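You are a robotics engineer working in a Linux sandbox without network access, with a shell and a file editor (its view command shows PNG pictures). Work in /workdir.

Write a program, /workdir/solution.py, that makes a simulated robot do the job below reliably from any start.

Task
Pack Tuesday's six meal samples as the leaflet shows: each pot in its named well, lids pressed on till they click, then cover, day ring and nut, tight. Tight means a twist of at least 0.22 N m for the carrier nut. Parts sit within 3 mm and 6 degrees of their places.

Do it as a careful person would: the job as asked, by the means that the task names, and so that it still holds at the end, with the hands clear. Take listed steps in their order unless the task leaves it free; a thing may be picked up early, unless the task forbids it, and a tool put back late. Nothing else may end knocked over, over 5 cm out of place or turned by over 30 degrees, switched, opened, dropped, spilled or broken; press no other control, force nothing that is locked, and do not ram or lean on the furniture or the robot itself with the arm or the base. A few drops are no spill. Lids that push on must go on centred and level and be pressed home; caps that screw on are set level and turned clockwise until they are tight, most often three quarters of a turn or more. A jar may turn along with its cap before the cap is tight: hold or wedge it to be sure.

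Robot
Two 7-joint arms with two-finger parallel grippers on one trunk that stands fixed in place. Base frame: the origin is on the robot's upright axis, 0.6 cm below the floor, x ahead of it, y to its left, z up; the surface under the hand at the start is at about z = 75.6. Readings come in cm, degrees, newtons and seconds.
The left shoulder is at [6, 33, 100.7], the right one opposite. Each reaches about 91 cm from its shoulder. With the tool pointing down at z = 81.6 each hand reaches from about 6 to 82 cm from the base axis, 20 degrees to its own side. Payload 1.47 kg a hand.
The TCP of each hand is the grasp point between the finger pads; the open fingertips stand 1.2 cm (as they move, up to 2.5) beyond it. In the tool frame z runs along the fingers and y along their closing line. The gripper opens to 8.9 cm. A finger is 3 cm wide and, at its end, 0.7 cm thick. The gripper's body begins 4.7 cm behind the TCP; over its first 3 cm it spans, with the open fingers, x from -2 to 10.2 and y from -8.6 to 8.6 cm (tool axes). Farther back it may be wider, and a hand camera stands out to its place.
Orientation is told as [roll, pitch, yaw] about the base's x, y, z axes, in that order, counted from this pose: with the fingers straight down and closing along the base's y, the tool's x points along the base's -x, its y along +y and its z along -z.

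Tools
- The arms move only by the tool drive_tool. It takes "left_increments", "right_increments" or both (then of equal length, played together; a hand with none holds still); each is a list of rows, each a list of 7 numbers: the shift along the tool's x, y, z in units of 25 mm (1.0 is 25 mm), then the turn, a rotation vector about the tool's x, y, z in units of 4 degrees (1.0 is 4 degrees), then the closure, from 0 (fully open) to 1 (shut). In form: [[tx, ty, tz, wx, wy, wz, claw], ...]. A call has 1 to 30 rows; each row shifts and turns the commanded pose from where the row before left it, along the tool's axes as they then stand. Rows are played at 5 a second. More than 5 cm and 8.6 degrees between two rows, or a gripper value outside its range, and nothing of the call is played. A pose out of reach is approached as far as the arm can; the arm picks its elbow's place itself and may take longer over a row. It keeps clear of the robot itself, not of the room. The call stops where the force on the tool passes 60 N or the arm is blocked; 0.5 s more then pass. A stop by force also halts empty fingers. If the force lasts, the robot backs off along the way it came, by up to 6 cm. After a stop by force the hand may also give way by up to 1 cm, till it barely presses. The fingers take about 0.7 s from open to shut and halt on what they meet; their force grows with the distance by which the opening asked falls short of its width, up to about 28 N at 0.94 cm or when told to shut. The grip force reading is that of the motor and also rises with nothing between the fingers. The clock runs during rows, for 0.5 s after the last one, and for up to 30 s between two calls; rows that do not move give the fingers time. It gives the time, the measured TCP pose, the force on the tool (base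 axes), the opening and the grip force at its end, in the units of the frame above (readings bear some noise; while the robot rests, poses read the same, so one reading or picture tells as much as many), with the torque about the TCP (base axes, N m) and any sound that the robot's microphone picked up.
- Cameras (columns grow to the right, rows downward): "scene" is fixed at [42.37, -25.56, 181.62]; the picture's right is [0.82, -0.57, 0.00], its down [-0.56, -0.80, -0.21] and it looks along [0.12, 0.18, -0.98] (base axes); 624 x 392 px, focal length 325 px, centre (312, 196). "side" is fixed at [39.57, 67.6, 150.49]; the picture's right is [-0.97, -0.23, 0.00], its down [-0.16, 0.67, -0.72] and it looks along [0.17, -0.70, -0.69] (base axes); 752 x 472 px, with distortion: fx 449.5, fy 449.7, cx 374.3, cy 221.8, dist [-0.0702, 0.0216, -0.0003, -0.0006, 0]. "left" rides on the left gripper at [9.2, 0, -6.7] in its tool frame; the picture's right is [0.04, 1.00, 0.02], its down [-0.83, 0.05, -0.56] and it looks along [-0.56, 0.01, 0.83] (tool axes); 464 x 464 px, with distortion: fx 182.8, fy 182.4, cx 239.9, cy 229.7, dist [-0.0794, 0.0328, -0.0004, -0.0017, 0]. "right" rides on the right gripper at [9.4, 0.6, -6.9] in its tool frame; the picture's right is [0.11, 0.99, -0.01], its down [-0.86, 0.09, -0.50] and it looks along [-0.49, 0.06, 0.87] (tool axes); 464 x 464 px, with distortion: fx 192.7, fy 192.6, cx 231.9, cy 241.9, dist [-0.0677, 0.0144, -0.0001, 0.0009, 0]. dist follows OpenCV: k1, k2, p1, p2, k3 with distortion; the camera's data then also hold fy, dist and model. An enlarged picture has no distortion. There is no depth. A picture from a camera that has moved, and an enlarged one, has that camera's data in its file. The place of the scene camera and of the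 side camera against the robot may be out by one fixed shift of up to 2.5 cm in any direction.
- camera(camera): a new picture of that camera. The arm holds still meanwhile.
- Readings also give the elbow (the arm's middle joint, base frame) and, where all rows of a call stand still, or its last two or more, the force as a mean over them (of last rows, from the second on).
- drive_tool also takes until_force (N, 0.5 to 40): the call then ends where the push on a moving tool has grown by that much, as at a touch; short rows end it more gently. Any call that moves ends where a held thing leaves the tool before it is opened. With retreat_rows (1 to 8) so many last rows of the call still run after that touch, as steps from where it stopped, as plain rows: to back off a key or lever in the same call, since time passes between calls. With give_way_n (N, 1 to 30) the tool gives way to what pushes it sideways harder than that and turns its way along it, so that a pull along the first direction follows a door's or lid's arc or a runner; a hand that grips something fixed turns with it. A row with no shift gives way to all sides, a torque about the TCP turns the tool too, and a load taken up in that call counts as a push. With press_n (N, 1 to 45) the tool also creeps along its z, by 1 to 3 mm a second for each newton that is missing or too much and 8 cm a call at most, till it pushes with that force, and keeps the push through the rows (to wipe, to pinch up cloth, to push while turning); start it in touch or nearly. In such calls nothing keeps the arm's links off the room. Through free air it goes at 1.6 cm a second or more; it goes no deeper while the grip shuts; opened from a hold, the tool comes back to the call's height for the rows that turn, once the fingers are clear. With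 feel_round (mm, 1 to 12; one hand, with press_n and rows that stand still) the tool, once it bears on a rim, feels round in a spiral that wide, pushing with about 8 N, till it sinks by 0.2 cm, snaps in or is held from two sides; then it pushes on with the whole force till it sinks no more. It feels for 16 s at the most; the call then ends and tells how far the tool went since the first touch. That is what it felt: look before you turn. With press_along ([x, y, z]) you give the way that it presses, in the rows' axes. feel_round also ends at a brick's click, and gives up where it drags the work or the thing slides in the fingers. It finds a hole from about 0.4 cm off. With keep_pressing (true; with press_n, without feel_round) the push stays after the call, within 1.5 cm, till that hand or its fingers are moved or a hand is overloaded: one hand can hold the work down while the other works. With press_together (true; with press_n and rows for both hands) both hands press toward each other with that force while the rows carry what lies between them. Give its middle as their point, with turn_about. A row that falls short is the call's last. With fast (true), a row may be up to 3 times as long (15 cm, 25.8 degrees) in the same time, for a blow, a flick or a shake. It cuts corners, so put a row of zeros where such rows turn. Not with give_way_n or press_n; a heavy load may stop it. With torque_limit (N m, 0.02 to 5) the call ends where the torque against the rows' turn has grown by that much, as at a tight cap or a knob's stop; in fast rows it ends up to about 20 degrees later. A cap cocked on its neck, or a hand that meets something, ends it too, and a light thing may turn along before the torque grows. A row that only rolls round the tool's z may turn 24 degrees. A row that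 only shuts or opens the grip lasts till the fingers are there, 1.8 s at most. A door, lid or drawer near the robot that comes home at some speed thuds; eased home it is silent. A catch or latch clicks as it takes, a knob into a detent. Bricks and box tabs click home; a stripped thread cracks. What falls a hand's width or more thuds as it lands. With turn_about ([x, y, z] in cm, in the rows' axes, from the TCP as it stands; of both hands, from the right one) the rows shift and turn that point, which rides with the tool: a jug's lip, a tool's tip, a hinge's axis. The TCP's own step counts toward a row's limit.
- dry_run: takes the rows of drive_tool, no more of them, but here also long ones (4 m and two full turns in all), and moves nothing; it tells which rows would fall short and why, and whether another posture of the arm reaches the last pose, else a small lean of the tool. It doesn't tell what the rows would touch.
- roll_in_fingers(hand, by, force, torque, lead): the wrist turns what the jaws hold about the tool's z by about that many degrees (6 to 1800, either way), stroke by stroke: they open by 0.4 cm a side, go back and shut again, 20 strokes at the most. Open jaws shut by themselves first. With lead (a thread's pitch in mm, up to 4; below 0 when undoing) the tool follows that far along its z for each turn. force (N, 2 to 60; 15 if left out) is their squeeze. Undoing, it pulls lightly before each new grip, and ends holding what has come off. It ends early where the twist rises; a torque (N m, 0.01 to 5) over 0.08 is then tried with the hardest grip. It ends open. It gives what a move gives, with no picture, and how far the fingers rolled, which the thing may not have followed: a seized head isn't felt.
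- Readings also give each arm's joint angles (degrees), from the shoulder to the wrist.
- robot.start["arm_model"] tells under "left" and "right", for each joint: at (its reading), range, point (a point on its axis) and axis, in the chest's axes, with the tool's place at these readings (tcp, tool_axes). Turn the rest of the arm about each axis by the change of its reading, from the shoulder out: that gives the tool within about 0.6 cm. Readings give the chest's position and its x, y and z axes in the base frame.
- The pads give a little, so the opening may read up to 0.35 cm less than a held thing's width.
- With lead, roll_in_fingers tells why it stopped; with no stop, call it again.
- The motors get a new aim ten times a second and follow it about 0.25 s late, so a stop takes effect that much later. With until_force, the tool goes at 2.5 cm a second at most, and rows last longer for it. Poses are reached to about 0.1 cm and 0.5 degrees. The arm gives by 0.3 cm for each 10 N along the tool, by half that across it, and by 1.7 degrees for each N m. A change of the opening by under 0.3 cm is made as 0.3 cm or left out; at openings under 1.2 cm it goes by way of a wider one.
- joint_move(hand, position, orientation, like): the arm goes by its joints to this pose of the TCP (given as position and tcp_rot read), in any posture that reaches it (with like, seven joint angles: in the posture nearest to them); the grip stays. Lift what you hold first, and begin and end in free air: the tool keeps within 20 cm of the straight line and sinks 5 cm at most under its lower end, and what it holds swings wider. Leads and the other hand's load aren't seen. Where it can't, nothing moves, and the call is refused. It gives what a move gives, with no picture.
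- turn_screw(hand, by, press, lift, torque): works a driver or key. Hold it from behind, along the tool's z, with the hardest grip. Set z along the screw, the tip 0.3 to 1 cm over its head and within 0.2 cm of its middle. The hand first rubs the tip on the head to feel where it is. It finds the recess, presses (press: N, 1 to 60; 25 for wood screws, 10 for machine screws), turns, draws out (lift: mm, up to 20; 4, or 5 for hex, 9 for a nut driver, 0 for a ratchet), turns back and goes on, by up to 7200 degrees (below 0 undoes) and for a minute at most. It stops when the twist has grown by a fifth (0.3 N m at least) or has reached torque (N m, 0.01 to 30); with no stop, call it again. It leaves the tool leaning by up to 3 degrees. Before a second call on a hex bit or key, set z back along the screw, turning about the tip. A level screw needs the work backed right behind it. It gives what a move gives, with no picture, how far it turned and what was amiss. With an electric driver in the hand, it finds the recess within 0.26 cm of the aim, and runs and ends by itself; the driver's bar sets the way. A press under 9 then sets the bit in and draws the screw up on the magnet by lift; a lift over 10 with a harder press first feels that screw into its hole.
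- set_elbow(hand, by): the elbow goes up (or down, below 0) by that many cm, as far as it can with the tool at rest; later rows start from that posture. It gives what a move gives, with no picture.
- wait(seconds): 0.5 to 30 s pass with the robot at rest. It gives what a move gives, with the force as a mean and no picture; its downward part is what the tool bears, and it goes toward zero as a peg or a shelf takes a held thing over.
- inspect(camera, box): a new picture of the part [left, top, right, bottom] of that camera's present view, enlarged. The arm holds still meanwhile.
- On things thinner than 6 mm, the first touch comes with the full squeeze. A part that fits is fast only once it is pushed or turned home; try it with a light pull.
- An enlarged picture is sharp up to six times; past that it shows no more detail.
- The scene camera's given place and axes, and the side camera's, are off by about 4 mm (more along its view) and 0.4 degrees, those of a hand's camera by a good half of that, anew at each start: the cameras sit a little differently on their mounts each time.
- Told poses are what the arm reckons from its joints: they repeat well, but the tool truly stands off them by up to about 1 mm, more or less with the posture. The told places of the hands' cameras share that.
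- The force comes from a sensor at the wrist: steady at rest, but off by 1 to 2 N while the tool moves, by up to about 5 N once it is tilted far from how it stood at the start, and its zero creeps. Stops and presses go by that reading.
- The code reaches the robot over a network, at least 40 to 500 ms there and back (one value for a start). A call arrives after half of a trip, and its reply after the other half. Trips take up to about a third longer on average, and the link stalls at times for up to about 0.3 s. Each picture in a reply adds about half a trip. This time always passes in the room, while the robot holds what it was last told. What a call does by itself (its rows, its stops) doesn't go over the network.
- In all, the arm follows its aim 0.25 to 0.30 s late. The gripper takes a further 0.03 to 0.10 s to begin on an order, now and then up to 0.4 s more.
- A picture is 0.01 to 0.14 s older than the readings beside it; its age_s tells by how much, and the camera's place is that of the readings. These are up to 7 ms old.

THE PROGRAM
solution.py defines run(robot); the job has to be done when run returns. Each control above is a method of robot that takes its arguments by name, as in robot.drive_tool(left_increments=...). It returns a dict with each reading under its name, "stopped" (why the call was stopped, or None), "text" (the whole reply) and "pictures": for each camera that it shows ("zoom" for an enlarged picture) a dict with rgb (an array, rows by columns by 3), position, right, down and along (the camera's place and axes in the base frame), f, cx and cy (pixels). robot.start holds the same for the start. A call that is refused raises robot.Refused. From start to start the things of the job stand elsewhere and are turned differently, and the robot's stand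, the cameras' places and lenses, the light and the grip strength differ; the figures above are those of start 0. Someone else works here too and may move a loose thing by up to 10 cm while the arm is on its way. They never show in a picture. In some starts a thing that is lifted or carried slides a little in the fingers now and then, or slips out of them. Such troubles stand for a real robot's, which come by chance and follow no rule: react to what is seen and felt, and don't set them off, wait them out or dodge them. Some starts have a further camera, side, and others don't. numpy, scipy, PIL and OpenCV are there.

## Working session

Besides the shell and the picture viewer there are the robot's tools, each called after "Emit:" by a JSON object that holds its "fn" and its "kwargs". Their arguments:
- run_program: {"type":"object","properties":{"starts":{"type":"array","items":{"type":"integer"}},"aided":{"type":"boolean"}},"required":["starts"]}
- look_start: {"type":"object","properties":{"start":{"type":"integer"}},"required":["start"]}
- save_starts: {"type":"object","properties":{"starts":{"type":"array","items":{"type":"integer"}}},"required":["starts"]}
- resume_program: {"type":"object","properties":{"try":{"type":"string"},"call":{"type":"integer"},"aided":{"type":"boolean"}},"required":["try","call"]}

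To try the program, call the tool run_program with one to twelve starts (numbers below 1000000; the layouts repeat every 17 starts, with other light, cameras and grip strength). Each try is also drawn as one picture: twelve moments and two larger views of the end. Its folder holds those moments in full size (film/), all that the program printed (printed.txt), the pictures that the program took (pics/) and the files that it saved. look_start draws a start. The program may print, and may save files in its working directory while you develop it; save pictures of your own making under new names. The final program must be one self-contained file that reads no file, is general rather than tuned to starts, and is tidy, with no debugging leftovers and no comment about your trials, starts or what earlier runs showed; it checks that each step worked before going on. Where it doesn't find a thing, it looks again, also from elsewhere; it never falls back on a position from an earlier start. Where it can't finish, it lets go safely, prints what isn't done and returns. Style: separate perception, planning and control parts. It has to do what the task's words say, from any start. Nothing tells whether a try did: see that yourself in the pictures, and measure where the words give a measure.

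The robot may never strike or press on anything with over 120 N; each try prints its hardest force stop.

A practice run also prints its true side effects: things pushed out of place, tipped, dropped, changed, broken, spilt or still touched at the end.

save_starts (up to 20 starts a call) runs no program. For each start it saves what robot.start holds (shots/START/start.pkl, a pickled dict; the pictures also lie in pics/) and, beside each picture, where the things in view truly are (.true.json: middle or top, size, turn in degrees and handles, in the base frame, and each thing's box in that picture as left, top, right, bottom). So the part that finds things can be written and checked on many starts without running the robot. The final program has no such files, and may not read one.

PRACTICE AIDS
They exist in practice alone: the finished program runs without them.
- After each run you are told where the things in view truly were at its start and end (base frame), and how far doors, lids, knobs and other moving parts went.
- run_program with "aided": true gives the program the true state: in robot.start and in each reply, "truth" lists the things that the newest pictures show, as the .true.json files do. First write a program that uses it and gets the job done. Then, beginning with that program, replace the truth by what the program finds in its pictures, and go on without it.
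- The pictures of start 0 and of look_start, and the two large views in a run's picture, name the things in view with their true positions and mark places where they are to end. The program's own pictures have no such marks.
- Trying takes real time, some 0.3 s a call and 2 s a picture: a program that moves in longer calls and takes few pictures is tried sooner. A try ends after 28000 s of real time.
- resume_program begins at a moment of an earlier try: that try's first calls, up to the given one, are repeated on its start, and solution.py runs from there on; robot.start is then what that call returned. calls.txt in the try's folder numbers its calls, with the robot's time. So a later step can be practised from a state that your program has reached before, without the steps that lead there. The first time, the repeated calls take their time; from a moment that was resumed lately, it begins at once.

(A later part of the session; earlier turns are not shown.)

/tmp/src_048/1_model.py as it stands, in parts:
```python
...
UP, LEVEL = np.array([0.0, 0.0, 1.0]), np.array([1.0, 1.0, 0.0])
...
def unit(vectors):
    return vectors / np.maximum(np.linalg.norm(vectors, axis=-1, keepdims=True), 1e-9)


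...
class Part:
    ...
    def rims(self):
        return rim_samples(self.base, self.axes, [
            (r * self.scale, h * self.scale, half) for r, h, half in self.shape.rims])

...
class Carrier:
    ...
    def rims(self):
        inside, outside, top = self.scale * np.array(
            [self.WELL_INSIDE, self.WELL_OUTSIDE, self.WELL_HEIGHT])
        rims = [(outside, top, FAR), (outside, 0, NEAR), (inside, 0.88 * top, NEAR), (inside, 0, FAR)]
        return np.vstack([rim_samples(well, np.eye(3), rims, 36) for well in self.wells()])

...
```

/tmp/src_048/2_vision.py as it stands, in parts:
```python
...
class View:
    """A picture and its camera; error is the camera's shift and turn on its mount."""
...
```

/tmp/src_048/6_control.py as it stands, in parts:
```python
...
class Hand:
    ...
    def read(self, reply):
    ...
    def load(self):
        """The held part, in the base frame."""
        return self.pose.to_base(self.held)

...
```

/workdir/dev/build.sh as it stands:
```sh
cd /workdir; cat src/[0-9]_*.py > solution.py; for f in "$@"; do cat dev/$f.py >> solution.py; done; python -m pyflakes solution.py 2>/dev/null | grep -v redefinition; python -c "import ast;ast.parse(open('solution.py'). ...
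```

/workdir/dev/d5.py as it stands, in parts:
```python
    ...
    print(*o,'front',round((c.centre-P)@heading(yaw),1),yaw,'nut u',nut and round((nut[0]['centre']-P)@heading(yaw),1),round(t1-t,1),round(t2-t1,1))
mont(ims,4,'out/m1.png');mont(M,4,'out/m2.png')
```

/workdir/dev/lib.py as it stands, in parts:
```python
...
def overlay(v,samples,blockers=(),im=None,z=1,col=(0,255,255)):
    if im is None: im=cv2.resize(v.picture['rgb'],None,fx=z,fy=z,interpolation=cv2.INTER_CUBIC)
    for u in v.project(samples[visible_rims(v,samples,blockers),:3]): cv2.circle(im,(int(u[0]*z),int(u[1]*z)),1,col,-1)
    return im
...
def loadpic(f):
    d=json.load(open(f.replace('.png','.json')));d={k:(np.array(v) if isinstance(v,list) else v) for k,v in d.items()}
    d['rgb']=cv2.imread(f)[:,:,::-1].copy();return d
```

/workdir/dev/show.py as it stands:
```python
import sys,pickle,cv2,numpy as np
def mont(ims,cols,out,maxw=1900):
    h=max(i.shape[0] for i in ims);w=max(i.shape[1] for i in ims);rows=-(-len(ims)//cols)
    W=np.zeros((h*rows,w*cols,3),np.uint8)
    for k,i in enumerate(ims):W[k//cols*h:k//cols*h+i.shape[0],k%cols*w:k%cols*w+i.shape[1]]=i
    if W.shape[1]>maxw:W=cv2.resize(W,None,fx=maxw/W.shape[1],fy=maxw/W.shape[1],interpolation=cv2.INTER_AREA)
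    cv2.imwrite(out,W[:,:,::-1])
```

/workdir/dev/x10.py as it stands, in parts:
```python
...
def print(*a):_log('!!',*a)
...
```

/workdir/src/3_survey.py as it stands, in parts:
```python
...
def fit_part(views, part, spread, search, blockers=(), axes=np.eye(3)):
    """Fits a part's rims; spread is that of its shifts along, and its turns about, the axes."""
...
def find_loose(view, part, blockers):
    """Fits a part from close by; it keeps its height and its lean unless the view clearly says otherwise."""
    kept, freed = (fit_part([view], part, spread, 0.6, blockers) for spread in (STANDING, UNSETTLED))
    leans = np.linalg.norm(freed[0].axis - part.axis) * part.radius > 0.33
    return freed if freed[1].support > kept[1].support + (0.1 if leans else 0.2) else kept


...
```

```bash
cd /workdir && ls runs | tail -90 | tr '\n' ' '; ls runs/056_start633357; cat runs/056_start633357/printed.txt | head; sed -n 101,260p src/1_model.py; grep -n "def look" -A28 src/6_control.py; grep -n "def grip" -A22 src/6_control.py
```

```text
030_start700031 030_start750034 031_start250004 031_start650028 032_start250004 033_start250004 034_start250004 035_start250004 036_start119012 036_start170000 036_start17015 036_start340001 036_start34009 036_start510006 036_start680007 036_start68004 036_start85001 036_start850012 037_start211111 037_start261114 037_start311117 037_start361120 037_start411123 037_start461126 037_start511129 037_start561132 037_start611135 037_start661138 037_start711141 037_start761144 038_start361120 038_start461126 038_start561132 039_start461126 040_start361120 041_start561132 042_start1 042_start4 042_start5 043_start17 043_start18 043_start19 043_start20 043_start21 043_start22 043_start23 043_start24 043_start25 043_start26 044_start19 045_start20 046_start23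 047_start23 048_start27 048_start28 048_start29 048_start30 048_start31 048_start32 048_start33 049_start27 050_start30 051_start31 052_start222222 052_start272225 052_start322228 052_start372231 052_start422234 052_start472237 052_start522240 052_start572243 052_start622246 052_start672249 052_start722252 052_start772255 053_start222222 054_start222222 055_start222222 056_start233333 056_start283336 056_start333339 056_start383342 056_start433345 056_start483348 056_start533351 056_start583354 056_start633357 056_start683360 056_start733363 056_start783366 calls.txt
film
film.png
pics
printed.txt
solution.py
Setback: the nut isn't where it was.
Setback: the nut isn't where it was.
Setback: the nut isn't where it was.
Setback: the nut isn't where it was.
Setback: the nut isn't where it was.
Setback: the nut isn't where it was.
Setback: no hand can bring the nut to its place.
Not done: nut
@dataclass
class Cylinder:
    base: np.ndarray
    axis: np.ndarray
    radius: float
    height: float

    def distance(self, points):
        """Distance of the points from the surface, below zero inside."""
        offset = points - self.base
        along = offset @ self.axis
        out = np.sqrt(np.maximum((offset * offset).sum(-1) - along ** 2, 0)) - self.radius
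        over = np.abs(along - self.height / 2) - self.height / 2
        return (np.hypot(np.maximum(out, 0), np.maximum(over, 0))
                + np.minimum(np.maximum(out, over), 0))

    def shrunk(self, by):
        return Cylinder(self.base + by / 4 * self.axis, self.axis, self.radius - by, self.height - by / 2)

    def hides(self, points, eye):
        """Whether it stands between each point and the eye."""
        start, ray = points - self.base, eye - points
        height, rise = start @ self.axis, ray @ self.axis + 1e-9
        ends = np.sort(np.stack([-height / rise, (self.height - height) / rise]), 0).clip(0, 1)
        start = start - height[..., None] * self.axis
        ray = ray - rise[..., None] * self.axis
        nearest = np.clip(-(start * ray).sum(-1) / ((ray * ray).sum(-1) + 1e-9), *ends)
        miss = np.linalg.norm(start + nearest[..., None] * ray, axis=-1)
        return (ends[1] > ends[0]) & (miss < self.radius + 0.05)


@dataclass
class Box:
    """An upright block, turned about the vertical."""
    centre: np.ndarray
    yaw: float
    half: np.ndarray

    def __post_init__(self):
        self.axes = rotation(self.yaw * UP)

    def distance(self, points):
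        out = np.abs((points - self.centre) @ self.axes) - self.half
        return np.linalg.norm(np.maximum(out, 0), axis=-1) + np.minimum(out.max(-1), 0)

    def hides(self, points, eye):
        start, ray = (points - self.centre) @ self.axes, (eye - points) @ self.axes + 1e-9
        ends = np.sort(np.stack([-self.half - start, self.half - start]) / ray, 0)
        return ends[0].max(-1).clip(0, 1) < ends[1].min(-1).clip(0, 1)


@dataclass(eq=False)
class Part:
    name: str
    kind: str
    scale: float
    base: np.ndarray  # the middle of its underside
    axes: np.ndarray = field(default_factory=lambda: np.eye(3))
    clarity: float = 1.0  # how well the views from afar bore it out

    @property
    def shape(self):
        return SHAPES[self.kind]

    @property
    def axis(self):
        return self.axes[:, 2]

    @property
    def radius(self):
        return self.shape.stack[0][0] * self.scale

    @property
    def height(self):
        return self.shape.stack[-1][2] * self.scale

    @property
    def grip_width(self):
        return 2 * self.shape.stack[-1][0] * self.scale

    @property
    def grip_depth(self):
        """How far the fingers reach down its sides, and so how far it can slide in them."""
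        return self.height - self.shape.tips[0] * self.scale

    @property
    def middle(self):
        return self.base + self.axis * self.height / 2

    @property
    def top(self):
        return self.base + self.axis * self.height

    def rims(self):
        return rim_samples(self.base, self.axes, [
            (r * self.scale, h * self.scale, half) for r, h, half in self.shape.rims])

    def solids(self):
        return [Cylinder(self.base + self.axis * low * self.scale, self.axis, r * self.scale,
                         (high - low) * self.scale) for r, low, high in self.shape.stack]

    def moved(self, shift, turn=np.eye(3), pivot=np.zeros(3)):
        return replace(self, base=turn @ (self.base - pivot) + pivot + shift, axes=turn @ self.axes)

    def turned_over(self):
        return self.moved(0, rotation(180 * self.axes[:, 0]), self.middle)

    def upright_at(self, base):
        return replace(self, base=np.array(base, float), axes=np.eye(3))


@dataclass
class Carrier:
    """The plate with its six wells and its post; heights count from the top of the plate."""
    centre: np.ndarray
    yaw: float  # towards the first well
    scale: float
    names: tuple = ()  # of the wells, counter-clockwise

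    PLATE_RADIUS, PLATE_HEIGHT = 11.0, 1.22
    WELL_CIRCLE, WELL_INSIDE, WELL_OUTSIDE, WELL_HEIGHT = 7.28, 2.717, 3.212, 1.42
    POST_RADIUS, SHOULDER, ROD_RADIUS, ROD_TOP = 0.92, 6.47, 0.4, 11.32
    WELL_FACE = (2.97, 1.2)  # the circle that a well's wall makes from above: radius, height

    @property
    def table(self):
        return self.centre[2] - self.PLATE_HEIGHT * self.scale

    def wells(self):
        return self.centre + self.WELL_CIRCLE * self.scale * heading(self.yaw + 60 * np.arange(6))

    def well(self, name):
        return self.wells()[self.names.index(name)]

    def on_post(self, height):
        return self.centre + UP * height * self.scale

    def rims(self):
        inside, outside, top = self.scale * np.array(
            [self.WELL_INSIDE, self.WELL_OUTSIDE, self.WELL_HEIGHT])
        rims = [(outside, top, FAR), (outside, 0, NEAR), (inside, 0.88 * top, NEAR), (inside, 0, FAR)]
        return np.vstack([rim_samples(well, np.eye(3), rims, 36) for well in self.wells()])

    def post(self):
        k = self.scale
        return [Cylinder(self.centre, UP, self.POST_RADIUS * k, self.SHOULDER * k),
                Cylinder(self.centre, UP, self.ROD_RADIUS * k, self.ROD_TOP * k)]

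    def solids(self):
        k = self.scale
        plate = Cylinder(self.on_post(-self.PLATE_HEIGHT), UP, self.PLATE_RADIUS * k,
                         self.PLATE_HEIGHT * k)
        return [plate] + self.post() + [
            Cylinder(well, UP, self.WELL_OUTSIDE * k, self.WELL_HEIGHT * k) for well in self.wells()]


@dataclass
class Tray:
    centre: np.ndarray  # of its underside
    yaw: float
195:    def look(self, points, margin=1.0):
196-        """An enlarged picture of these points, with a margin round them."""
197-        camera = dict(self.lens, position=self.pose.position + self.pose.axes @ self.mount,
198-                      **{key: self.pose.axes @ axis for key, axis in self.mount_axes.items()})
199-        whole = View(camera, self.mount_error)
200-        around = np.reshape(points, (-1, 1, 3)) + margin * heading(np.arange(8) * 45.0)
201-        pixels = whole.project(around.reshape(-1, 3)).clip(0, whole.size)
202-        size = np.clip(np.ptp(pixels, axis=0).max(), whole.size.min() / 6, whole.size.min())
203-        corner = np.clip((pixels.min(0) + pixels.max(0) - size) / 2, 0, whole.size - size).astype(int)
204-        reply = self.robot.inspect(camera=self.side, box=[*corner.tolist(), *(corner + int(size)).tolist()])
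205-        return View(reply["pictures"]["zoom"], self.mount_error, hand_solids(self.pose, self.width))
206-
207-
130:    def grip(self, part):
131-        """Shuts the fingers on the part, which centres it between them."""
132-        self.set_fingers(part.grip_width - 1.4)
133-        if abs(self.width + 0.1 - part.grip_width) > 0.4:
134-            raise Setback(f"the fingers read {self.width:.1f} cm, not the width of the {part.name}")
135-        held = self.pose.to_tool(part)
136-        self.held = held.moved(-held.middle * [0, 1, 0])
137-
138-    def let_go(self):
139-        self.set_fingers(self.width + 0.1 + 2 * FINGER_GAP)
140-
141-    def push_down(self, force, until=lambda: False):
142-        """From a touch on, adds to the push step by step; gives how far the aim was shifted.
143-
144-        Under a load the arm also gives way outwards, so its aim is led inwards as it sinks.
145-        """
146-        inward = unit((self.arm.shoulder - self.pose.position) * LEVEL)
147-        total = np.zeros(3)
148-        self.settle()
149-        while self.force[2] < force - 2 and total[2] > -2.8 and not until():
150-            depth = 0.065 * min(force - self.force[2], 8)
151-            step = depth * (0.3 * inward - UP) + 0.012 * self.force * LEVEL
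152-            if not self.shift(step, 0.3):
```

```bash
cd /workdir && cat > dev/nutviews.py <<'E'
exec(open('/workdir/dev/lib.py').read())
P='runs/056_start633357/pics/'
for n in (351,376,402,427,453,478):
    v=View(loadpic(P+f'{n}_zoom.png'))
    part=Part('nut','nut',0.99,np.array([64.9,-10.5,75.5-0.94]))
    seen,fit=find_loose(v,part,[])
    rgb=v.picture['rgb'].astype(np.float32)
    noise=np.median(np.abs(rgb-cv2.GaussianBlur(rgb,(0,0),1.5)))*1.48
    print(n,round(v.picture['f']),seen.base-part.base,round(fit.support,2),fit.count,'noise',round(float(noise),2),'L',np.percentile(rgb.mean(2),[10,50,90,98]))
E
python dev/nutviews.py; cat dev/L.sh; cat dev/debug*.py | head -70; ls dev
```

```text
351 1132 [ 0.29  0.27 -0.01] 0.47 117 noise 1.93 L [ 24.33  54.    97.33 116.67]
376 1132 [ 0.36  0.19 -0.01] 0.45 117 noise 1.92 L [ 21.33  49.    90.   109.33]
402 1132 [ 0.22  0.18 -0.01] 0.43 117 noise 1.92 L [ 23.67  50.33  89.   103.67]
427 1132 [-0.16  0.02  0.03] 0.48 118 noise 1.92 L [ 18.33  49.67  96.   132.33]
453 1132 [ 0.33  0.23 -0.  ] 0.45 117 noise 1.91 L [ 22.33  48.67  86.33 101.33]
478 1132 [ 0.33  0.24 -0.01] 0.42 117 noise 1.93 L [ 30.67  62.33 105.67 126.  ]
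# usage: L.sh run start pattern [from] [to]
awk -v a=${4:-0} -v b=${5:-99999} '$1>=a && $1<=b' /workdir/runs/$(printf %03d $1)_start$2/log.txt | grep -E "$3" | sed -E 's/ [qe] \[[^]]*\]//g; s/stops so far: [0-9]+//; s/ +/ /g; s/\[ /[/g; s/ \]/]/g; s/stopped in row ([0-9]+) \((left|right) hand\): the force on the tool changed.*/TOUCH \1/' | cut -c1-${W:-170}


# ---------------- development logging only ----------------
import sys as _sys, pickle as _pk, time as _time, builtins as _b
_LOG=open('log.txt','w',buffering=1);_N=[0];_T=[0];_CALL=[0]
np.set_printoptions(suppress=True,precision=2,linewidth=250)
def _log(*a):_b.print('%3d %5.0f'%(_CALL[0],_T[0]),*a,file=_LOG)
def print(*a):_log('!!',*a);_b.print('%.0f'%_T[0],*a)
def _who(n=2):
    f=_sys._getframe(n);o=[]
    while f and len(o)<3:
        if not f.f_code.co_name.startswith(('_','<')) and f.f_code.co_name not in('play','go','go_alone'):o.append(f.f_code.co_name)
        f=f.f_back
    return '<'.join(o[:2])
_read=Hand.read
def _r(s,r):
    _read(s,r);_T[0]=r.get('t',0)
    extra=[l[:110] for l in r.get('text','').split('\n') if not l.startswith(('left_','right_','chest','t:')) and 'joints allow' not in l]
    _log(s.side[0],_who(),s.pose.position,'F',s.force,'Tz',s.torque[2],'w',s.width,'q',s.joints.astype(int),'e',np.array(r[s.side+'_elbow']).astype(int),*extra[:3])
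Hand.read=_r
def _draw(name,views,samples,blockers):
    ims=[]
    for v in views[:4]:
        im=np.ascontiguousarray(v.picture['rgb'][:,:,::-1])
        for u in v.project(samples[visible_rims(v,samples,blockers),:3]):cv2.circle(im,(int(u[0]),int(u[1])),1,(255,255,0),-1)
        ims.append(im)
    cv2.imwrite(name+'.jpg',np.hstack(ims))
def _plain(o):
    if isinstance(o,(list,tuple)):return type(o)(map(_plain,o))
    if isinstance(o,dict):return {k:_plain(v) for k,v in o.items() if k!='blurred'}
    if type(o).__name__ in('View','Part','Scene','Carrier','Cart','Tray','Cylinder','Box','Pose'):return dict(_cls=type(o).__name__,**_plain(vars(o)))
    return o
def _dump(name,*a):_pk.dump(_plain(a),open(name+'.pkl','wb'))
_fp=fit_part
def fit_part(views,part,spread,search,blockers=(),axes=np.eye(3)):
    p,f=_fp(views,part,spread,search,blockers,axes);w=_sys._getframe(1).f_code.co_name
    if w in('check_seat','find_seated'):
        n='%03d_%s%s'%(_CALL[0],w,'_free' if spread is UNSETTLED else '');_draw(n,views,p.rims(),blockers);_dump(n,views,part,spread,search,blockers,axes)
        _log('FIT',w,part.name,f.values,'sup %.2f'%f.support,f.count,p.base)
    return p,f
_fh=find_held
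def find_held(view,part,axes):
    p,f=_fh(view,part,axes);n='%03d_held'%_CALL[0];_draw(n,[view],p.rims(),());_dump(n,view,part,axes)
    _log('FIT held',part.name,(p.middle-part.middle)@axes,'turn %.1f'%angle_between(p.axis,part.axis),'sup %.2f'%f.support,f.count);return p,f
_fl=find_loose
def find_loose(view,part,bl):
    p,f=_fl(view,part,bl);n='%03d_loose'%_CALL[0];_draw(n,[view],p.rims(),bl);_dump(n,view,part,bl)
    _log('FIT pick',part.name,p.middle-part.middle,'lean %.1f'%angle_between(p.axis,UP),'sup %.2f'%f.support,f.count,p.base);return p,f
_ff=find_fallen
def find_fallen(*a):
    p=_ff(*a);_log('FALLEN',a[2],p and (p.middle,round(angle_between(p.axis,UP)),round(p.clarity,2)));return p
_fa=fit_assembly
def fit_assembly(views,scene,search,blockers=()):
    s,f=_fa(views,scene,search,blockers);n='%03d_asm'%_CALL[0]
    _draw(n,views,np.vstack([s.carrier.rims(),*(p.rims() for p in s.packed.values())]),[*blockers,*(x.shrunk(.2) for x in s.part_solids())]);_dump(n,views,scene,search,blockers)
    _log('ASM',_who(),f.values,'sup %.2f'%f.support,f.count,s.carrier.centre,'%.1f'%s.carrier.yaw);return s,f
_cc=calibrate_camera
def calibrate_camera(*a):
    _dump('%03d_cal'%_CALL[0],*a);c,f=_cc(*a);_log('CAL',c.centre,'%.1f %.3f'%(c.yaw,c.scale),f.values[-6:],'sup %.2f'%f.support);return c,f
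_fps=find_parts
def find_parts(views,scene,names):
    _dump('%03d_survey'%_CALL[0],views,scene,names);r=_fps(views,scene,names)
    _pk.dump(list(_TR.values()),open('%03d_truth.pkl'%_CALL[0],'wb'))
    for t in _TR.values():
        if t.get('tilt',0)>3:_log('TRUE',t['name'],t['centre'],'tilt',t['tilt'])
    _TR.clear()
    _log('SURVEY k %.3f'%scene.carrier.scale,scene.carrier.centre,scene.cart.front,scene.cart.yaw,len(scene.trays),len(scene.loose),'of',len(names),[(p.name,*p.base[:2].round(1).tolist()) for p in scene.loose]);return r
_pt=plan_transfer
def plan_transfer(scene,arms,parts,goal,rise):
    t=_pt(scene,arms,parts,goal,rise);_log('PLAN',goal.name,t.arm.side,'cost %.1f tilt %.0f spins %.0f %.0f'%(t.cost,angle_between(t.pick.axes[:,2],-UP),t.arm.spin(t.pick),t.arm.spin(t.place)),t.part.base,t.goal.base,t.goal is goal);return t
E
L.sh
_e.py
_res.py
arm2.py
base.py
build.sh
d1.py
d2.py
d3.py
d4.py
d5.py
d6.py
d7.py
d8.py
debug.py
e1.py
e2.py
e3.py
e4.py
e5.py
ed.py
f1.py
f2.py
fitlib.py
g1.py
lib.py
lint.py
mont.py
nut.py
nutviews.py
o1.py
p1.py
pp.sh
resume.py
scenes.pkl
show.py
sim.py
stats.py
t1.py
t10.py
t11.py
t12.py
t13.py
t14.py
t15.py
t16.py
t17.py
t18.py
t19.py
t2.py
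t3.py
t4.py
t5.py
t6.py
t7.py
t8.py
t9.py
t_flip.py
t_flip2.py
t_flip3.py
t_lip.py
t_nut.py
t_nut2.py
truthlist.py
v1.py
x1.py
x10.py
x11.py
x2.py
x3.py
x4.py
x5.py
x6.py
x7.py
x8.py
x9.py
```

```bash
cd /workdir && cat runs/0[1-5]*/log.txt | grep -E "FIT (pick|held|find_seated) " | python -c "
import sys,re,collections,numpy as np
D=collections.defaultdict(list)
for l in sys.stdin:
    m=re.search(r'FIT (\w+) (?:\w+ )?(pot|lid|cover|ring|nut) .*sup ([\d.]+)',l)
    if m: D[m[1],m[2]].append(float(m[3]))
for k,v in sorted(D.items()): print(k,len(v),np.percentile(v,[0,2,5,10,25,50]).round(2))
"; ls runs/*/*_loose.pkl | wc -l; ls runs/*/*_held.pkl | wc -l; ls -d runs/*/ | sed 's/_start.*//' | uniq -c | tr '\n' ' '; ls runs/*/log.txt | sed 's/_start.*//' | uniq -c | tr '\n' ' '; nproc
```

```text
('find_seated', 'cover') 12 [0.82 0.82 0.82 0.82 0.83 0.85]
('find_seated', 'lid') 88 [0.36 0.41 0.43 0.55 0.84 0.88]
('find_seated', 'nut') 180 [0.27 0.32 0.35 0.52 0.83 0.87]
('find_seated', 'pot') 198 [0.18 0.2  0.22 0.25 0.3  0.8 ]
('find_seated', 'ring') 13 [0.23 0.37 0.57 0.8  0.82 0.85]
('held', 'cover') 40 [0.91 0.92 0.92 0.93 0.95 0.96]
('held', 'lid') 274 [0.7  0.73 0.76 0.79 0.85 0.88]
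('held', 'nut') 43 [0.61 0.69 0.72 0.83 0.9  0.93]
('held', 'pot') 229 [0.62 0.68 0.74 0.79 0.83 0.87]
('held', 'ring') 49 [0.7  0.71 0.71 0.83 0.87 0.89]
('pick', 'cover') 95 [0.22 0.62 0.88 0.91 0.93 0.96]
('pick', 'lid') 538 [0.05 0.48 0.74 0.81 0.85 0.89]
('pick', 'nut') 96 [0.13 0.29 0.42 0.86 0.9  0.92]
('pick', 'pot') 306 [0.07 0.18 0.37 0.7  0.84 0.89]
('pick', 'ring') 89 [0.06 0.62 0.81 0.87 0.93 0.96]
714
757
      1 runs/002       1 runs/005       1 runs/006       2 runs/007       6 runs/008      12 runs/009       2 runs/010       4 runs/011       1 runs/012       1 runs/013       1 runs/014       1 runs/015      10 runs/016       1 runs/017       1 runs/018       1 runs/019      12 runs/020       3 runs/021      10 runs/022       3 runs/023      10 runs/024       1 runs/025       5 runs/026       6 runs/027       6 runs/028       3 runs/029      12 runs/030       2 runs/031       1 runs/032       1 runs/033       1 runs/034       1 runs/035      10 runs/036      12 runs/037       3 runs/038       1 runs/039       1 runs/040       1 runs/041       3 runs/042      10 runs/043       1 runs/044       1 runs/045       1 runs/046       1 runs/047       7 runs/048       1 runs/049       1 runs/050       1 runs/051      12 runs/052       1 runs/053       1 runs/054       1 runs/055      12 runs/056       2 runs/010       4 runs/011       1 runs/012       1 runs/013       1 runs/014       1 runs/015      10 runs/016       1 runs/017       1 runs/018       1 runs/019      12 runs/020       3 runs/021      10 runs/022      10 runs/024       1 runs/025       5 runs/026       6 runs/027       3 runs/029       2 runs/031      10 runs/036       3 runs/038       1 runs/039       1 runs/040       1 runs/041       3 runs/042      10 runs/043       1 runs/044       1 runs/045       1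 runs/046       1 runs/047       7 runs/048       1 runs/049       1 runs/050       1 runs/051       1 runs/053       1 runs/054       1 runs/055 2
```

```bash
cd /workdir && cat > dev/nutset.py <<'E'
exec(open('/workdir/dev/lib.py').read())
out=[]
for d in sorted(glob.glob('runs/0*_start*')):
    if d[5:8] not in('023','028','030','037','052','056','036','024','022'):continue
    fs=sorted(glob.glob(d+'/pics/*_zoom.json'))
    c=[f for f in fs if json.load(open(f))['f']>900]
    for f in c:
        p=loadpic(f.replace('.json','.png'));v=View(p)
        ray=unit(v.axes@np.r_[(v.size/2-[p['cx'],p['cy']])/p['f'],1])
        rgb=p['rgb'].astype(np.float32);mid=np.median(rgb[180:280,180:280],(0,1))
        if mid.mean()>110 or np.ptp(mid)>25: continue
        best=None
        for dist in np.arange(10,17,1.0):
            part=Part('nut','nut',1.0,v.eye+dist*ray-0.95*UP)
            s,fit=fit_part([v],part,[.5,.5,.5,.01,.01,.01],.6)
            if best is None or fit.support>best[1].support:best=(s,fit)
        noise=np.median(np.abs(rgb-cv2.GaussianBlur(rgb,(0,0),1.5)))*1.48
        print(f[5:],round(p['f']),'sup %.2f'%best[1].support,'noise %.2f'%noise,np.percentile(rgb.mean(2),[10,50,90]).round(),flush=True)
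        out.append((f,best[0].base))
pickle.dump(out,open('out/nutset.pkl','wb'))
E
timeout 560 python dev/nutset.py | sort -k4 | cut -c1-100 | head -120
```

```text
036_start340001/pics/199_zoom.json 922 sup 0.17 noise 1.03 [ 46.  81. 105.]
052_start772255/pics/083_zoom.json 905 sup 0.32 noise 1.45 [37. 67. 92.]
030_start200001/pics/081_zoom.json 918 sup 0.56 noise 1.43 [ 54.  81. 115.]
037_start311117/pics/099_zoom.json 917 sup 0.66 noise 2.33 [ 43.  77. 109.]
037_start261114/pics/366_zoom.json 1128 sup 0.83 noise 0.73 [16. 43. 92.]
056_start283336/pics/356_zoom.json 1054 sup 0.84 noise 1.41 [ 17.  54. 105.]
022_start1/pics/349_zoom.json 1294 sup 0.86 noise 0.90 [ 26.  98. 164.]
022_start1/pics/336_zoom.json 1294 sup 0.86 noise 0.92 [ 30. 112. 184.]
036_start680007/pics/360_zoom.json 1123 sup 0.86 noise 1.40 [ 14.  44. 113.]
056_start683360/pics/374_zoom.json 1191 sup 0.86 noise 2.32 [ 24.  57. 120.]
037_start511129/pics/336_zoom.json 1140 sup 0.87 noise 0.74 [ 23.  76. 137.]
030_start350010/pics/348_zoom.json 1168 sup 0.87 noise 1.85 [ 24.  71. 129.]
022_start1/pics/364_zoom.json 1294 sup 0.88 noise 0.91 [ 30. 108. 178.]
022_start14/pics/377_zoom.json 1105 sup 0.88 noise 1.29 [13. 44. 95.]
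030_start550022/pics/370_zoom.json 1116 sup 0.89 noise 0.69 [ 15.  52. 119.]
052_start572243/pics/383_zoom.json 1133 sup 0.89 noise 1.27 [ 17.  45. 128.]
056_start483348/pics/376_zoom.json 1227 sup 0.89 noise 1.49 [ 12.  45. 106.]
024_start113/pics/373_zoom.json 1163 sup 0.89 noise 1.65 [ 20.  67. 118.]
056_start633357/pics/402_zoom.json 1132 sup 0.89 noise 1.92 [24. 50. 89.]
030_start450016/pics/346_zoom.json 1240 sup 0.90 noise 1.01 [ 22.  65. 121.]
036_start34009/pics/344_zoom.json 1129 sup 0.90 noise 1.02 [ 16.  55. 102.]
056_start733363/pics/372_zoom.json 1021 sup 0.90 noise 1.19 [ 17.  48. 100.]
056_start633357/pics/453_zoom.json 1132 sup 0.90 noise 1.91 [22. 49. 86.]
056_start633357/pics/478_zoom.json 1132 sup 0.90 noise 1.93 [ 31.  62. 106.]
022_start31/pics/394_zoom.json 1149 sup 0.90 noise 2.16 [ 19.  63. 133.]
037_start211111/pics/368_zoom.json 1217 sup 0.91 noise 0.77 [ 31.  83. 123.]
037_start411123/pics/339_zoom.json 1159 sup 0.91 noise 0.86 [ 15.  46. 117.]
023_start105/pics/434_zoom.json 1132 sup 0.91 noise 0.98 [ 16.  52. 105.]
024_start114/pics/368_zoom.json 1145 sup 0.91 noise 1.14 [16. 46. 86.]
056_start333339/pics/357_zoom.json 1179 sup 0.91 noise 1.61 [ 18.  51. 106.]
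056_start633357/pics/351_zoom.json 1132 sup 0.91 noise 1.93 [24. 54. 97.]
037_start711141/pics/367_zoom.json 1107 sup 0.91 noise 2.20 [ 27.  91. 152.]
037_start361120/pics/383_zoom.json 1158 sup 0.91 noise 2.25 [ 17.  45. 118.]
024_start109/pics/358_zoom.json 1156 sup 0.91 noise 2.32 [ 15.  52. 103.]
036_start68004/pics/368_zoom.json 1136 sup 0.92 noise 0.72 [ 22.  62. 131.]
024_start110/pics/374_zoom.json 1090 sup 0.92 noise 0.73 [ 23.  64. 117.]
022_start1/pics/321_zoom.json 1218 sup 0.92 noise 0.78 [ 22.  55. 103.]
052_start322228/pics/364_zoom.json 1176 sup 0.92 noise 0.84 [ 26.  66. 105.]
052_start622246/pics/346_zoom.json 1256 sup 0.92 noise 1.04 [20. 60. 86.]
023_start107/pics/362_zoom.json 1088 sup 0.92 noise 1.18 [ 23.  68. 100.]
052_start272225/pics/355_zoom.json 1175 sup 0.92 noise 1.28 [ 18.  66. 135.]
022_start32/pics/402_zoom.json 1314 sup 0.92 noise 1.35 [ 15.  55. 100.]
030_start600025/pics/361_zoom.json 1190 sup 0.92 noise 1.79 [ 36.  80. 118.]
052_start422234/pics/381_zoom.json 1111 sup 0.92 noise 1.88 [ 22.  64. 118.]
030_start700031/pics/352_zoom.json 1155 sup 0.92 noise 1.88 [23. 59. 99.]
052_start672249/pics/373_zoom.json 1094 sup 0.92 noise 1.90 [21. 49. 95.]
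056_start633357/pics/427_zoom.json 1132 sup 0.92 noise 1.92 [18. 50. 96.]
056_start633357/pics/376_zoom.json 1132 sup 0.92 noise 1.92 [21. 49. 90.]
037_start361120/pics/438_zoom.json 1158 sup 0.92 noise 2.25 [ 17.  43. 119.]
036_start510006/pics/381_zoom.json 1230 sup 0.93 noise 0.79 [ 22.  61. 152.]
030_start500019/pics/342_zoom.json 1015 sup 0.93 noise 0.94 [ 24.  82. 106.]
022_start15/pics/372_zoom.json 1263 sup 0.93 noise 1.27 [ 20.  61. 110.]
030_start200001/pics/359_zoom.json 1271 sup 0.93 noise 1.28 [ 30.  89. 124.]
056_start233333/pics/345_zoom.json 1226 sup 0.93 noise 1.38 [ 23.  58. 118.]
052_start772255/pics/370_zoom.json 1220 sup 0.93 noise 1.39 [ 25.  68. 105.]
030_start650028/pics/362_zoom.json 1202 sup 0.93 noise 1.50 [ 20.  64. 103.]
024_start123/pics/436_zoom.json 1055 sup 0.93 noise 1.53 [ 22.  73. 134.]
056_start783366/pics/347_zoom.json 1123 sup 0.93 noise 1.74 [ 13.  49. 116.]
036_start170000/pics/390_zoom.json 1115 sup 0.93 noise 2.07 [ 17.  51. 114.]
056_start583354/pics/365_zoom.json 1122 sup 0.93 noise 2.10 [ 23.  84. 129.]
024_start108/pics/396_zoom.json 1155 sup 0.93 noise 2.17 [ 25.  65. 146.]
037_start361120/pics/411_zoom.json 1158 sup 0.93 noise 2.25 [ 17.  45. 122.]
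056_start533351/pics/369_zoom.json 1185 sup 0.94 noise 0.71 [ 32.  77. 120.]
056_start433345/pics/421_zoom.json 1145 sup 0.94 noise 0.77 [ 33. 118. 160.]
036_start85001/pics/353_zoom.json 1201 sup 0.94 noise 0.89 [ 25.  64. 121.]
036_start17015/pics/367_zoom.json 1278 sup 0.94 noise 0.92 [ 21.  71. 121.]
036_start850012/pics/358_zoom.json 1159 sup 0.94 noise 0.92 [ 25.  63. 117.]
022_start36/pics/373_zoom.json 1095 sup 0.94 noise 0.94 [ 30.  78. 109.]
056_start433345/pics/413_zoom.json 1128 sup 0.94 noise 0.95 [ 12.  41. 136.]
052_start522240/pics/376_zoom.json 1109 sup 0.94 noise 0.95 [ 23.  61. 130.]
036_start340001/pics/376_zoom.json 1143 sup 0.94 noise 1.08 [ 25.  62. 116.]
022_start10/pics/353_zoom.json 1359 sup 0.94 noise 1.15 [ 27.  67. 107.]
036_start119012/pics/378_zoom.json 1054 sup 0.94 noise 1.52 [ 31.  79. 146.]
037_start311117/pics/364_zoom.json 1142 sup 0.94 noise 1.54 [ 22.  53. 135.]
037_start661138/pics/362_zoom.json 1152 sup 0.94 noise 1.63 [ 24.  63. 128.]
052_start472237/pics/403_zoom.json 1104 sup 0.94 noise 1.78 [ 19.  86. 117.]
052_start722252/pics/375_zoom.json 1084 sup 0.94 noise 2.19 [ 23.  80. 107.]
056_start383342/pics/349_zoom.json 1173 sup 0.94 noise 2.19 [ 26.  73. 125.]
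030_start750034/pics/373_zoom.json 1087 sup 0.94 noise 2.21 [ 15.  58. 128.]
052_start372231/pics/358_zoom.json 1137 sup 0.95 noise 0.71 [ 23.  74. 109.]
030_start250004/pics/374_zoom.json 1129 sup 0.95 noise 0.84 [ 36.  81. 133.]
056_start433345/pics/407_zoom.json 1268 sup 0.95 noise 0.91 [ 29.  74. 103.]
024_start115/pics/366_zoom.json 1045 sup 0.95 noise 1.32 [ 32.  92. 128.]
023_start106/pics/339_zoom.json 1171 sup 0.95 noise 1.55 [ 22.  73. 136.]
037_start761144/pics/368_zoom.json 1040 sup 0.95 noise 1.55 [ 23.  75. 121.]
022_start34/pics/347_zoom.json 1172 sup 0.95 noise 1.81 [ 19.  59. 125.]
030_start300007/pics/347_zoom.json 1122 sup 0.95 noise 2.11 [ 24.  65. 131.]
022_start35/pics/356_zoom.json 1246 sup 0.96 noise 0.80 [ 26.  64. 116.]
030_start400013/pics/344_zoom.json 1124 sup 0.96 noise 1.00 [18. 69. 97.]
024_start120/pics/396_zoom.json 1181 sup 0.96 noise 1.86 [ 20.  57. 113.]
024_start111/pics/401_zoom.json 1091 sup 0.97 noise 1.06 [ 27.  78. 114.]
022_start33/pics/326_zoom.json 1143 sup 0.97 noise 2.07 [ 21.  76. 114.]
```

```bash
cd /workdir && cat > dev/nutviews.py <<'E'
exec(open('/workdir/dev/lib.py').read())
ims=[]
for f,base in pickle.load(open('out/nutset.pkl','rb')):
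    if '633357' not in f: continue
    v=View(loadpic(f.replace('.json','.png')))
    true=Part('nut','nut',1.0,np.array([64.9,-10.5,75.5-0.95]))
    seen,fit=find_loose(v,true,[])
    print(f,base-true.base,(base-true.base)@v.axes,seen.base-true.base,fit.support)
    im=overlay(v,seen.rims());ims.append(overlay(v,Part('nut','nut',1.0,base).rims(),im=im,col=(255,0,0)))
cv2.imwrite('out/m2.png',np.hstack(ims[:4])[:,:,::-1])
E
python dev/nutviews.py; bash dev/build.sh debug
```

```text
runs/056_start633357/pics/351_zoom.json [-0.49  0.12 -0.62] [ 0.15 -0.78 -0.07] [ 0.15 -0.05 -0.01] 0.44045138359069824
runs/056_start633357/pics/376_zoom.json [-0.51  0.12 -0.57] [ 0.15 -0.75 -0.12] [ 0.37  0.2  -0.01] 0.4320375621318817
runs/056_start633357/pics/402_zoom.json [-0.54  0.08 -0.63] [ 0.16 -0.81 -0.1 ] [ 0.17  0.28 -0.  ] 0.4194730222225189
runs/056_start633357/pics/427_zoom.json [-0.5   0.18 -0.61] [ 0.1  -0.8  -0.11] [-0.16  0.02  0.02] 0.48456570506095886
runs/056_start633357/pics/453_zoom.json [-0.47  0.07 -0.59] [ 0.14 -0.74 -0.06] [ 0.4   0.26 -0.01] 0.4108550548553467
runs/056_start633357/pics/478_zoom.json [-0.48  0.06 -0.6 ] [ 0.14 -0.76 -0.07] [ 0.27  0.26 -0.02] 0.40193411707878113
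```

View /workdir/out/m2.png

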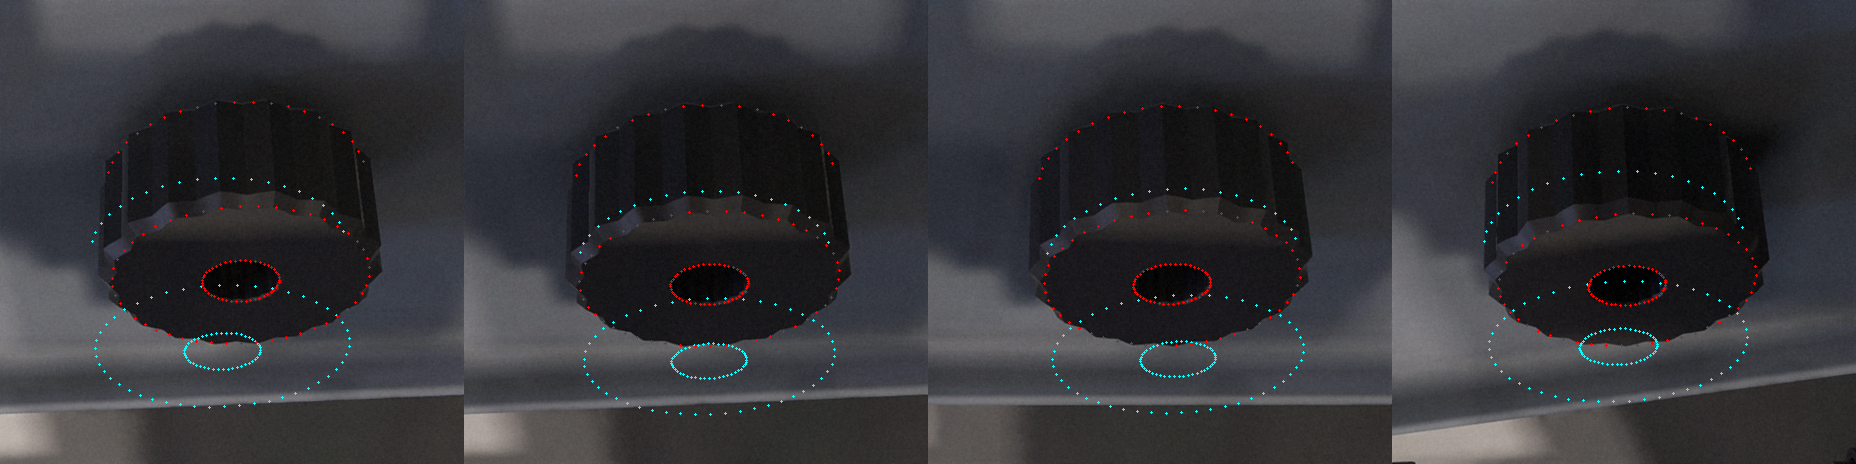

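Emit:
{"fn": "run_program", "kwargs": {"starts": [633357,433345], "aided": true}}

```text
start 633357: the program ran to its end; ended at 980 s after 455 calls; force stops 0; side effects: none; picture: runs/057_start633357/film.png
truly, at the start (base frame, cm): sample carrier middle [47.5, 8.4, 80.3], turned -101.0 degrees; soup sample pot middle [50.6, -26.8, 77.5], turned -135.0 degrees; stew sample pot middle [44.5, 34.6, 77.5], turned -14.0 degrees; peas sample pot middle [45.3, 42.3, 77.5], turned 157.0 degrees; mash sample pot middle [43.1, 23.6, 77.5], turned -132.0 degrees; carrots sample pot middle [46.3, -9.3, 77.5], turned -140.0 degrees; berries sample pot middle [49.4, -16.5, 77.5], turned -61.0 degrees; carrier cover middle [55.6, 31.7, 75.5], turned 70.0 degrees; tuesday ring middle [56.0, -16.7, 75.2], turned -12.0 degrees; sample lid middle [34.4, 22.9, 75.4], turned -21.0 degrees; sample lid middle [35.0, 40.0, 75.4], turned 39.0 degrees; sample lid middle [34.5, 30.9, 75.4], turned -43.0 degrees; sample lid middle [41.1, -26.9, 75.4], turned 11.0 degrees; sample lid middle [36.7, -10.8, 75.4], turned 160.0 degrees; sample lid middle [40.7, -19.6, 75.4], turned 52.0 degrees; carrier nut middle [64.9, -10.5, 75.5], turned 134.0 degrees
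truly, at the end (base frame, cm): sample carrier middle [47.5, 8.4, 80.3], turned -101.0 degrees; soup sample pot middle [48.9, 15.5, 78.3], turned -105.0 degrees; stew sample pot middle [54.3, 10.7, 78.3], turned -39.0 degrees; peas sample pot middle [53.0, 3.6, 78.3], turned 104.0 degrees; mash sample pot middle [46.1, 1.3, 78.3], turned -179.0 degrees; carrots sample pot middle [40.6, 5.9, 78.3], turned -129.0 degrees; berries sample pot middle [42.0, 13.2, 78.3], turned -30.0 degrees; carrier cover middle [47.5, 8.4, 82.7], turned 45.0 degrees; tuesday ring middle [47.5, 8.4, 84.3], turned 18.0 degrees; sample lid middle [46.1, 1.3, 80.9], turned -86.0 degrees; sample lid middle [54.3, 10.7, 80.9], turned 55.0 degrees; sample lid middle [42.0, 13.2, 80.9], turned -37.0 degrees; sample lid middle [48.9, 15.5, 80.9], turned 23.0 degrees; sample lid middle [40.6, 5.9, 80.9], turned 95.0 degrees; sample lid middle [53.0, 3.6, 80.9], turned 27.0 degrees; carrier nut middle [47.5, 8.4, 85.9], turned -5.0 degrees
341 Setback: the lid isn't where it was.
680 Setback: the nut isn't where it was.
980 All is packed, every lid clicked and the nut took 0.45 N m.

start 433345: the program ran to its end; ended at 1112 s after 480 calls; force stops 0; side effects: none; picture: runs/057_start433345/film.png
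truly, at the start (base frame, cm): sample carrier middle [66.0, 10.1, 80.4], turned -106.0 degrees; soup sample pot middle [62.9, -17.3, 77.9], turned 99.0 degrees; stew sample pot middle [57.4, 34.2, 77.9], turned -174.0 degrees; peas sample pot middle [61.4, 39.7, 77.9], turned 133.0 degrees; mash sample pot middle [56.3, 27.8, 77.9], turned -176.0 degrees; carrots sample pot middle [65.0, -25.0, 77.9], turned -15.0 degrees; berries sample pot middle [59.5, -10.3, 77.9], turned -122.0 degrees; carrier cover middle [70.3, 32.6, 76.2], turned -7.0 degrees; tuesday ring middle [69.8, -15.1, 75.9], turned 112.0 degrees; sample lid middle [49.7, 27.2, 76.0], turned 146.0 degrees; sample lid middle [49.8, 42.4, 76.0], turned 76.0 degrees; sample lid middle [50.3, 35.3, 76.0], turned -158.0 degrees; sample lid middle [56.7, -25.4, 76.0], turned 116.0 degrees; sample lid middle [51.3, -11.9, 76.0], turned 107.0 degrees; sample lid middle [55.5, -18.7, 76.0], turned 75.0 degrees; carrier nut middle [74.8, -10.0, 76.2], turned 177.0 degrees
truly, at the end (base frame, cm): sample carrier middle [65.9, 10.1, 80.4], turned -105.0 degrees; soup sample pot middle [67.5, 16.4, 78.6], turned -146.0 degrees; stew sample pot middle [72.0, 11.7, 78.6], turned -180.0 degrees; peas sample pot middle [70.3, 5.6, 78.6], turned -179.0 degrees; mash sample pot middle [64.1, 3.9, 78.6], turned 119.0 degrees; carrots sample pot middle [59.6, 8.5, 78.6], turned -68.0 degrees; berries sample pot middle [61.3, 14.7, 78.6], turned -115.0 degrees; carrier cover middle [66.0, 10.0, 82.5], turned -30.0 degrees; tuesday ring middle [65.9, 10.0, 83.9], turned 137.0 degrees; sample lid middle [67.5, 16.4, 80.9], turned 122.0 degrees; sample lid middle [64.1, 3.9, 80.9], turned -60.0 degrees; sample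 lid middle [59.6, 8.5, 80.9], turned 125.0 degrees; sample lid middle [61.3, 14.7, 80.9], turned 40.0 degrees; sample lid middle [72.0, 11.7, 80.9], turned 132.0 degrees; sample lid middle [70.3, 5.6, 80.9], turned 3.0 degrees; carrier nut middle [65.9, 10.1, 85.3], turned -11.0 degrees
733 Setback: the fingers read 1.5 cm, not the width of the nut.
794 Setback: the fingers read 1.6 cm, not the width of the nut.
1112 All is packed, every lid clicked and the nut took 0.40 N m.
```

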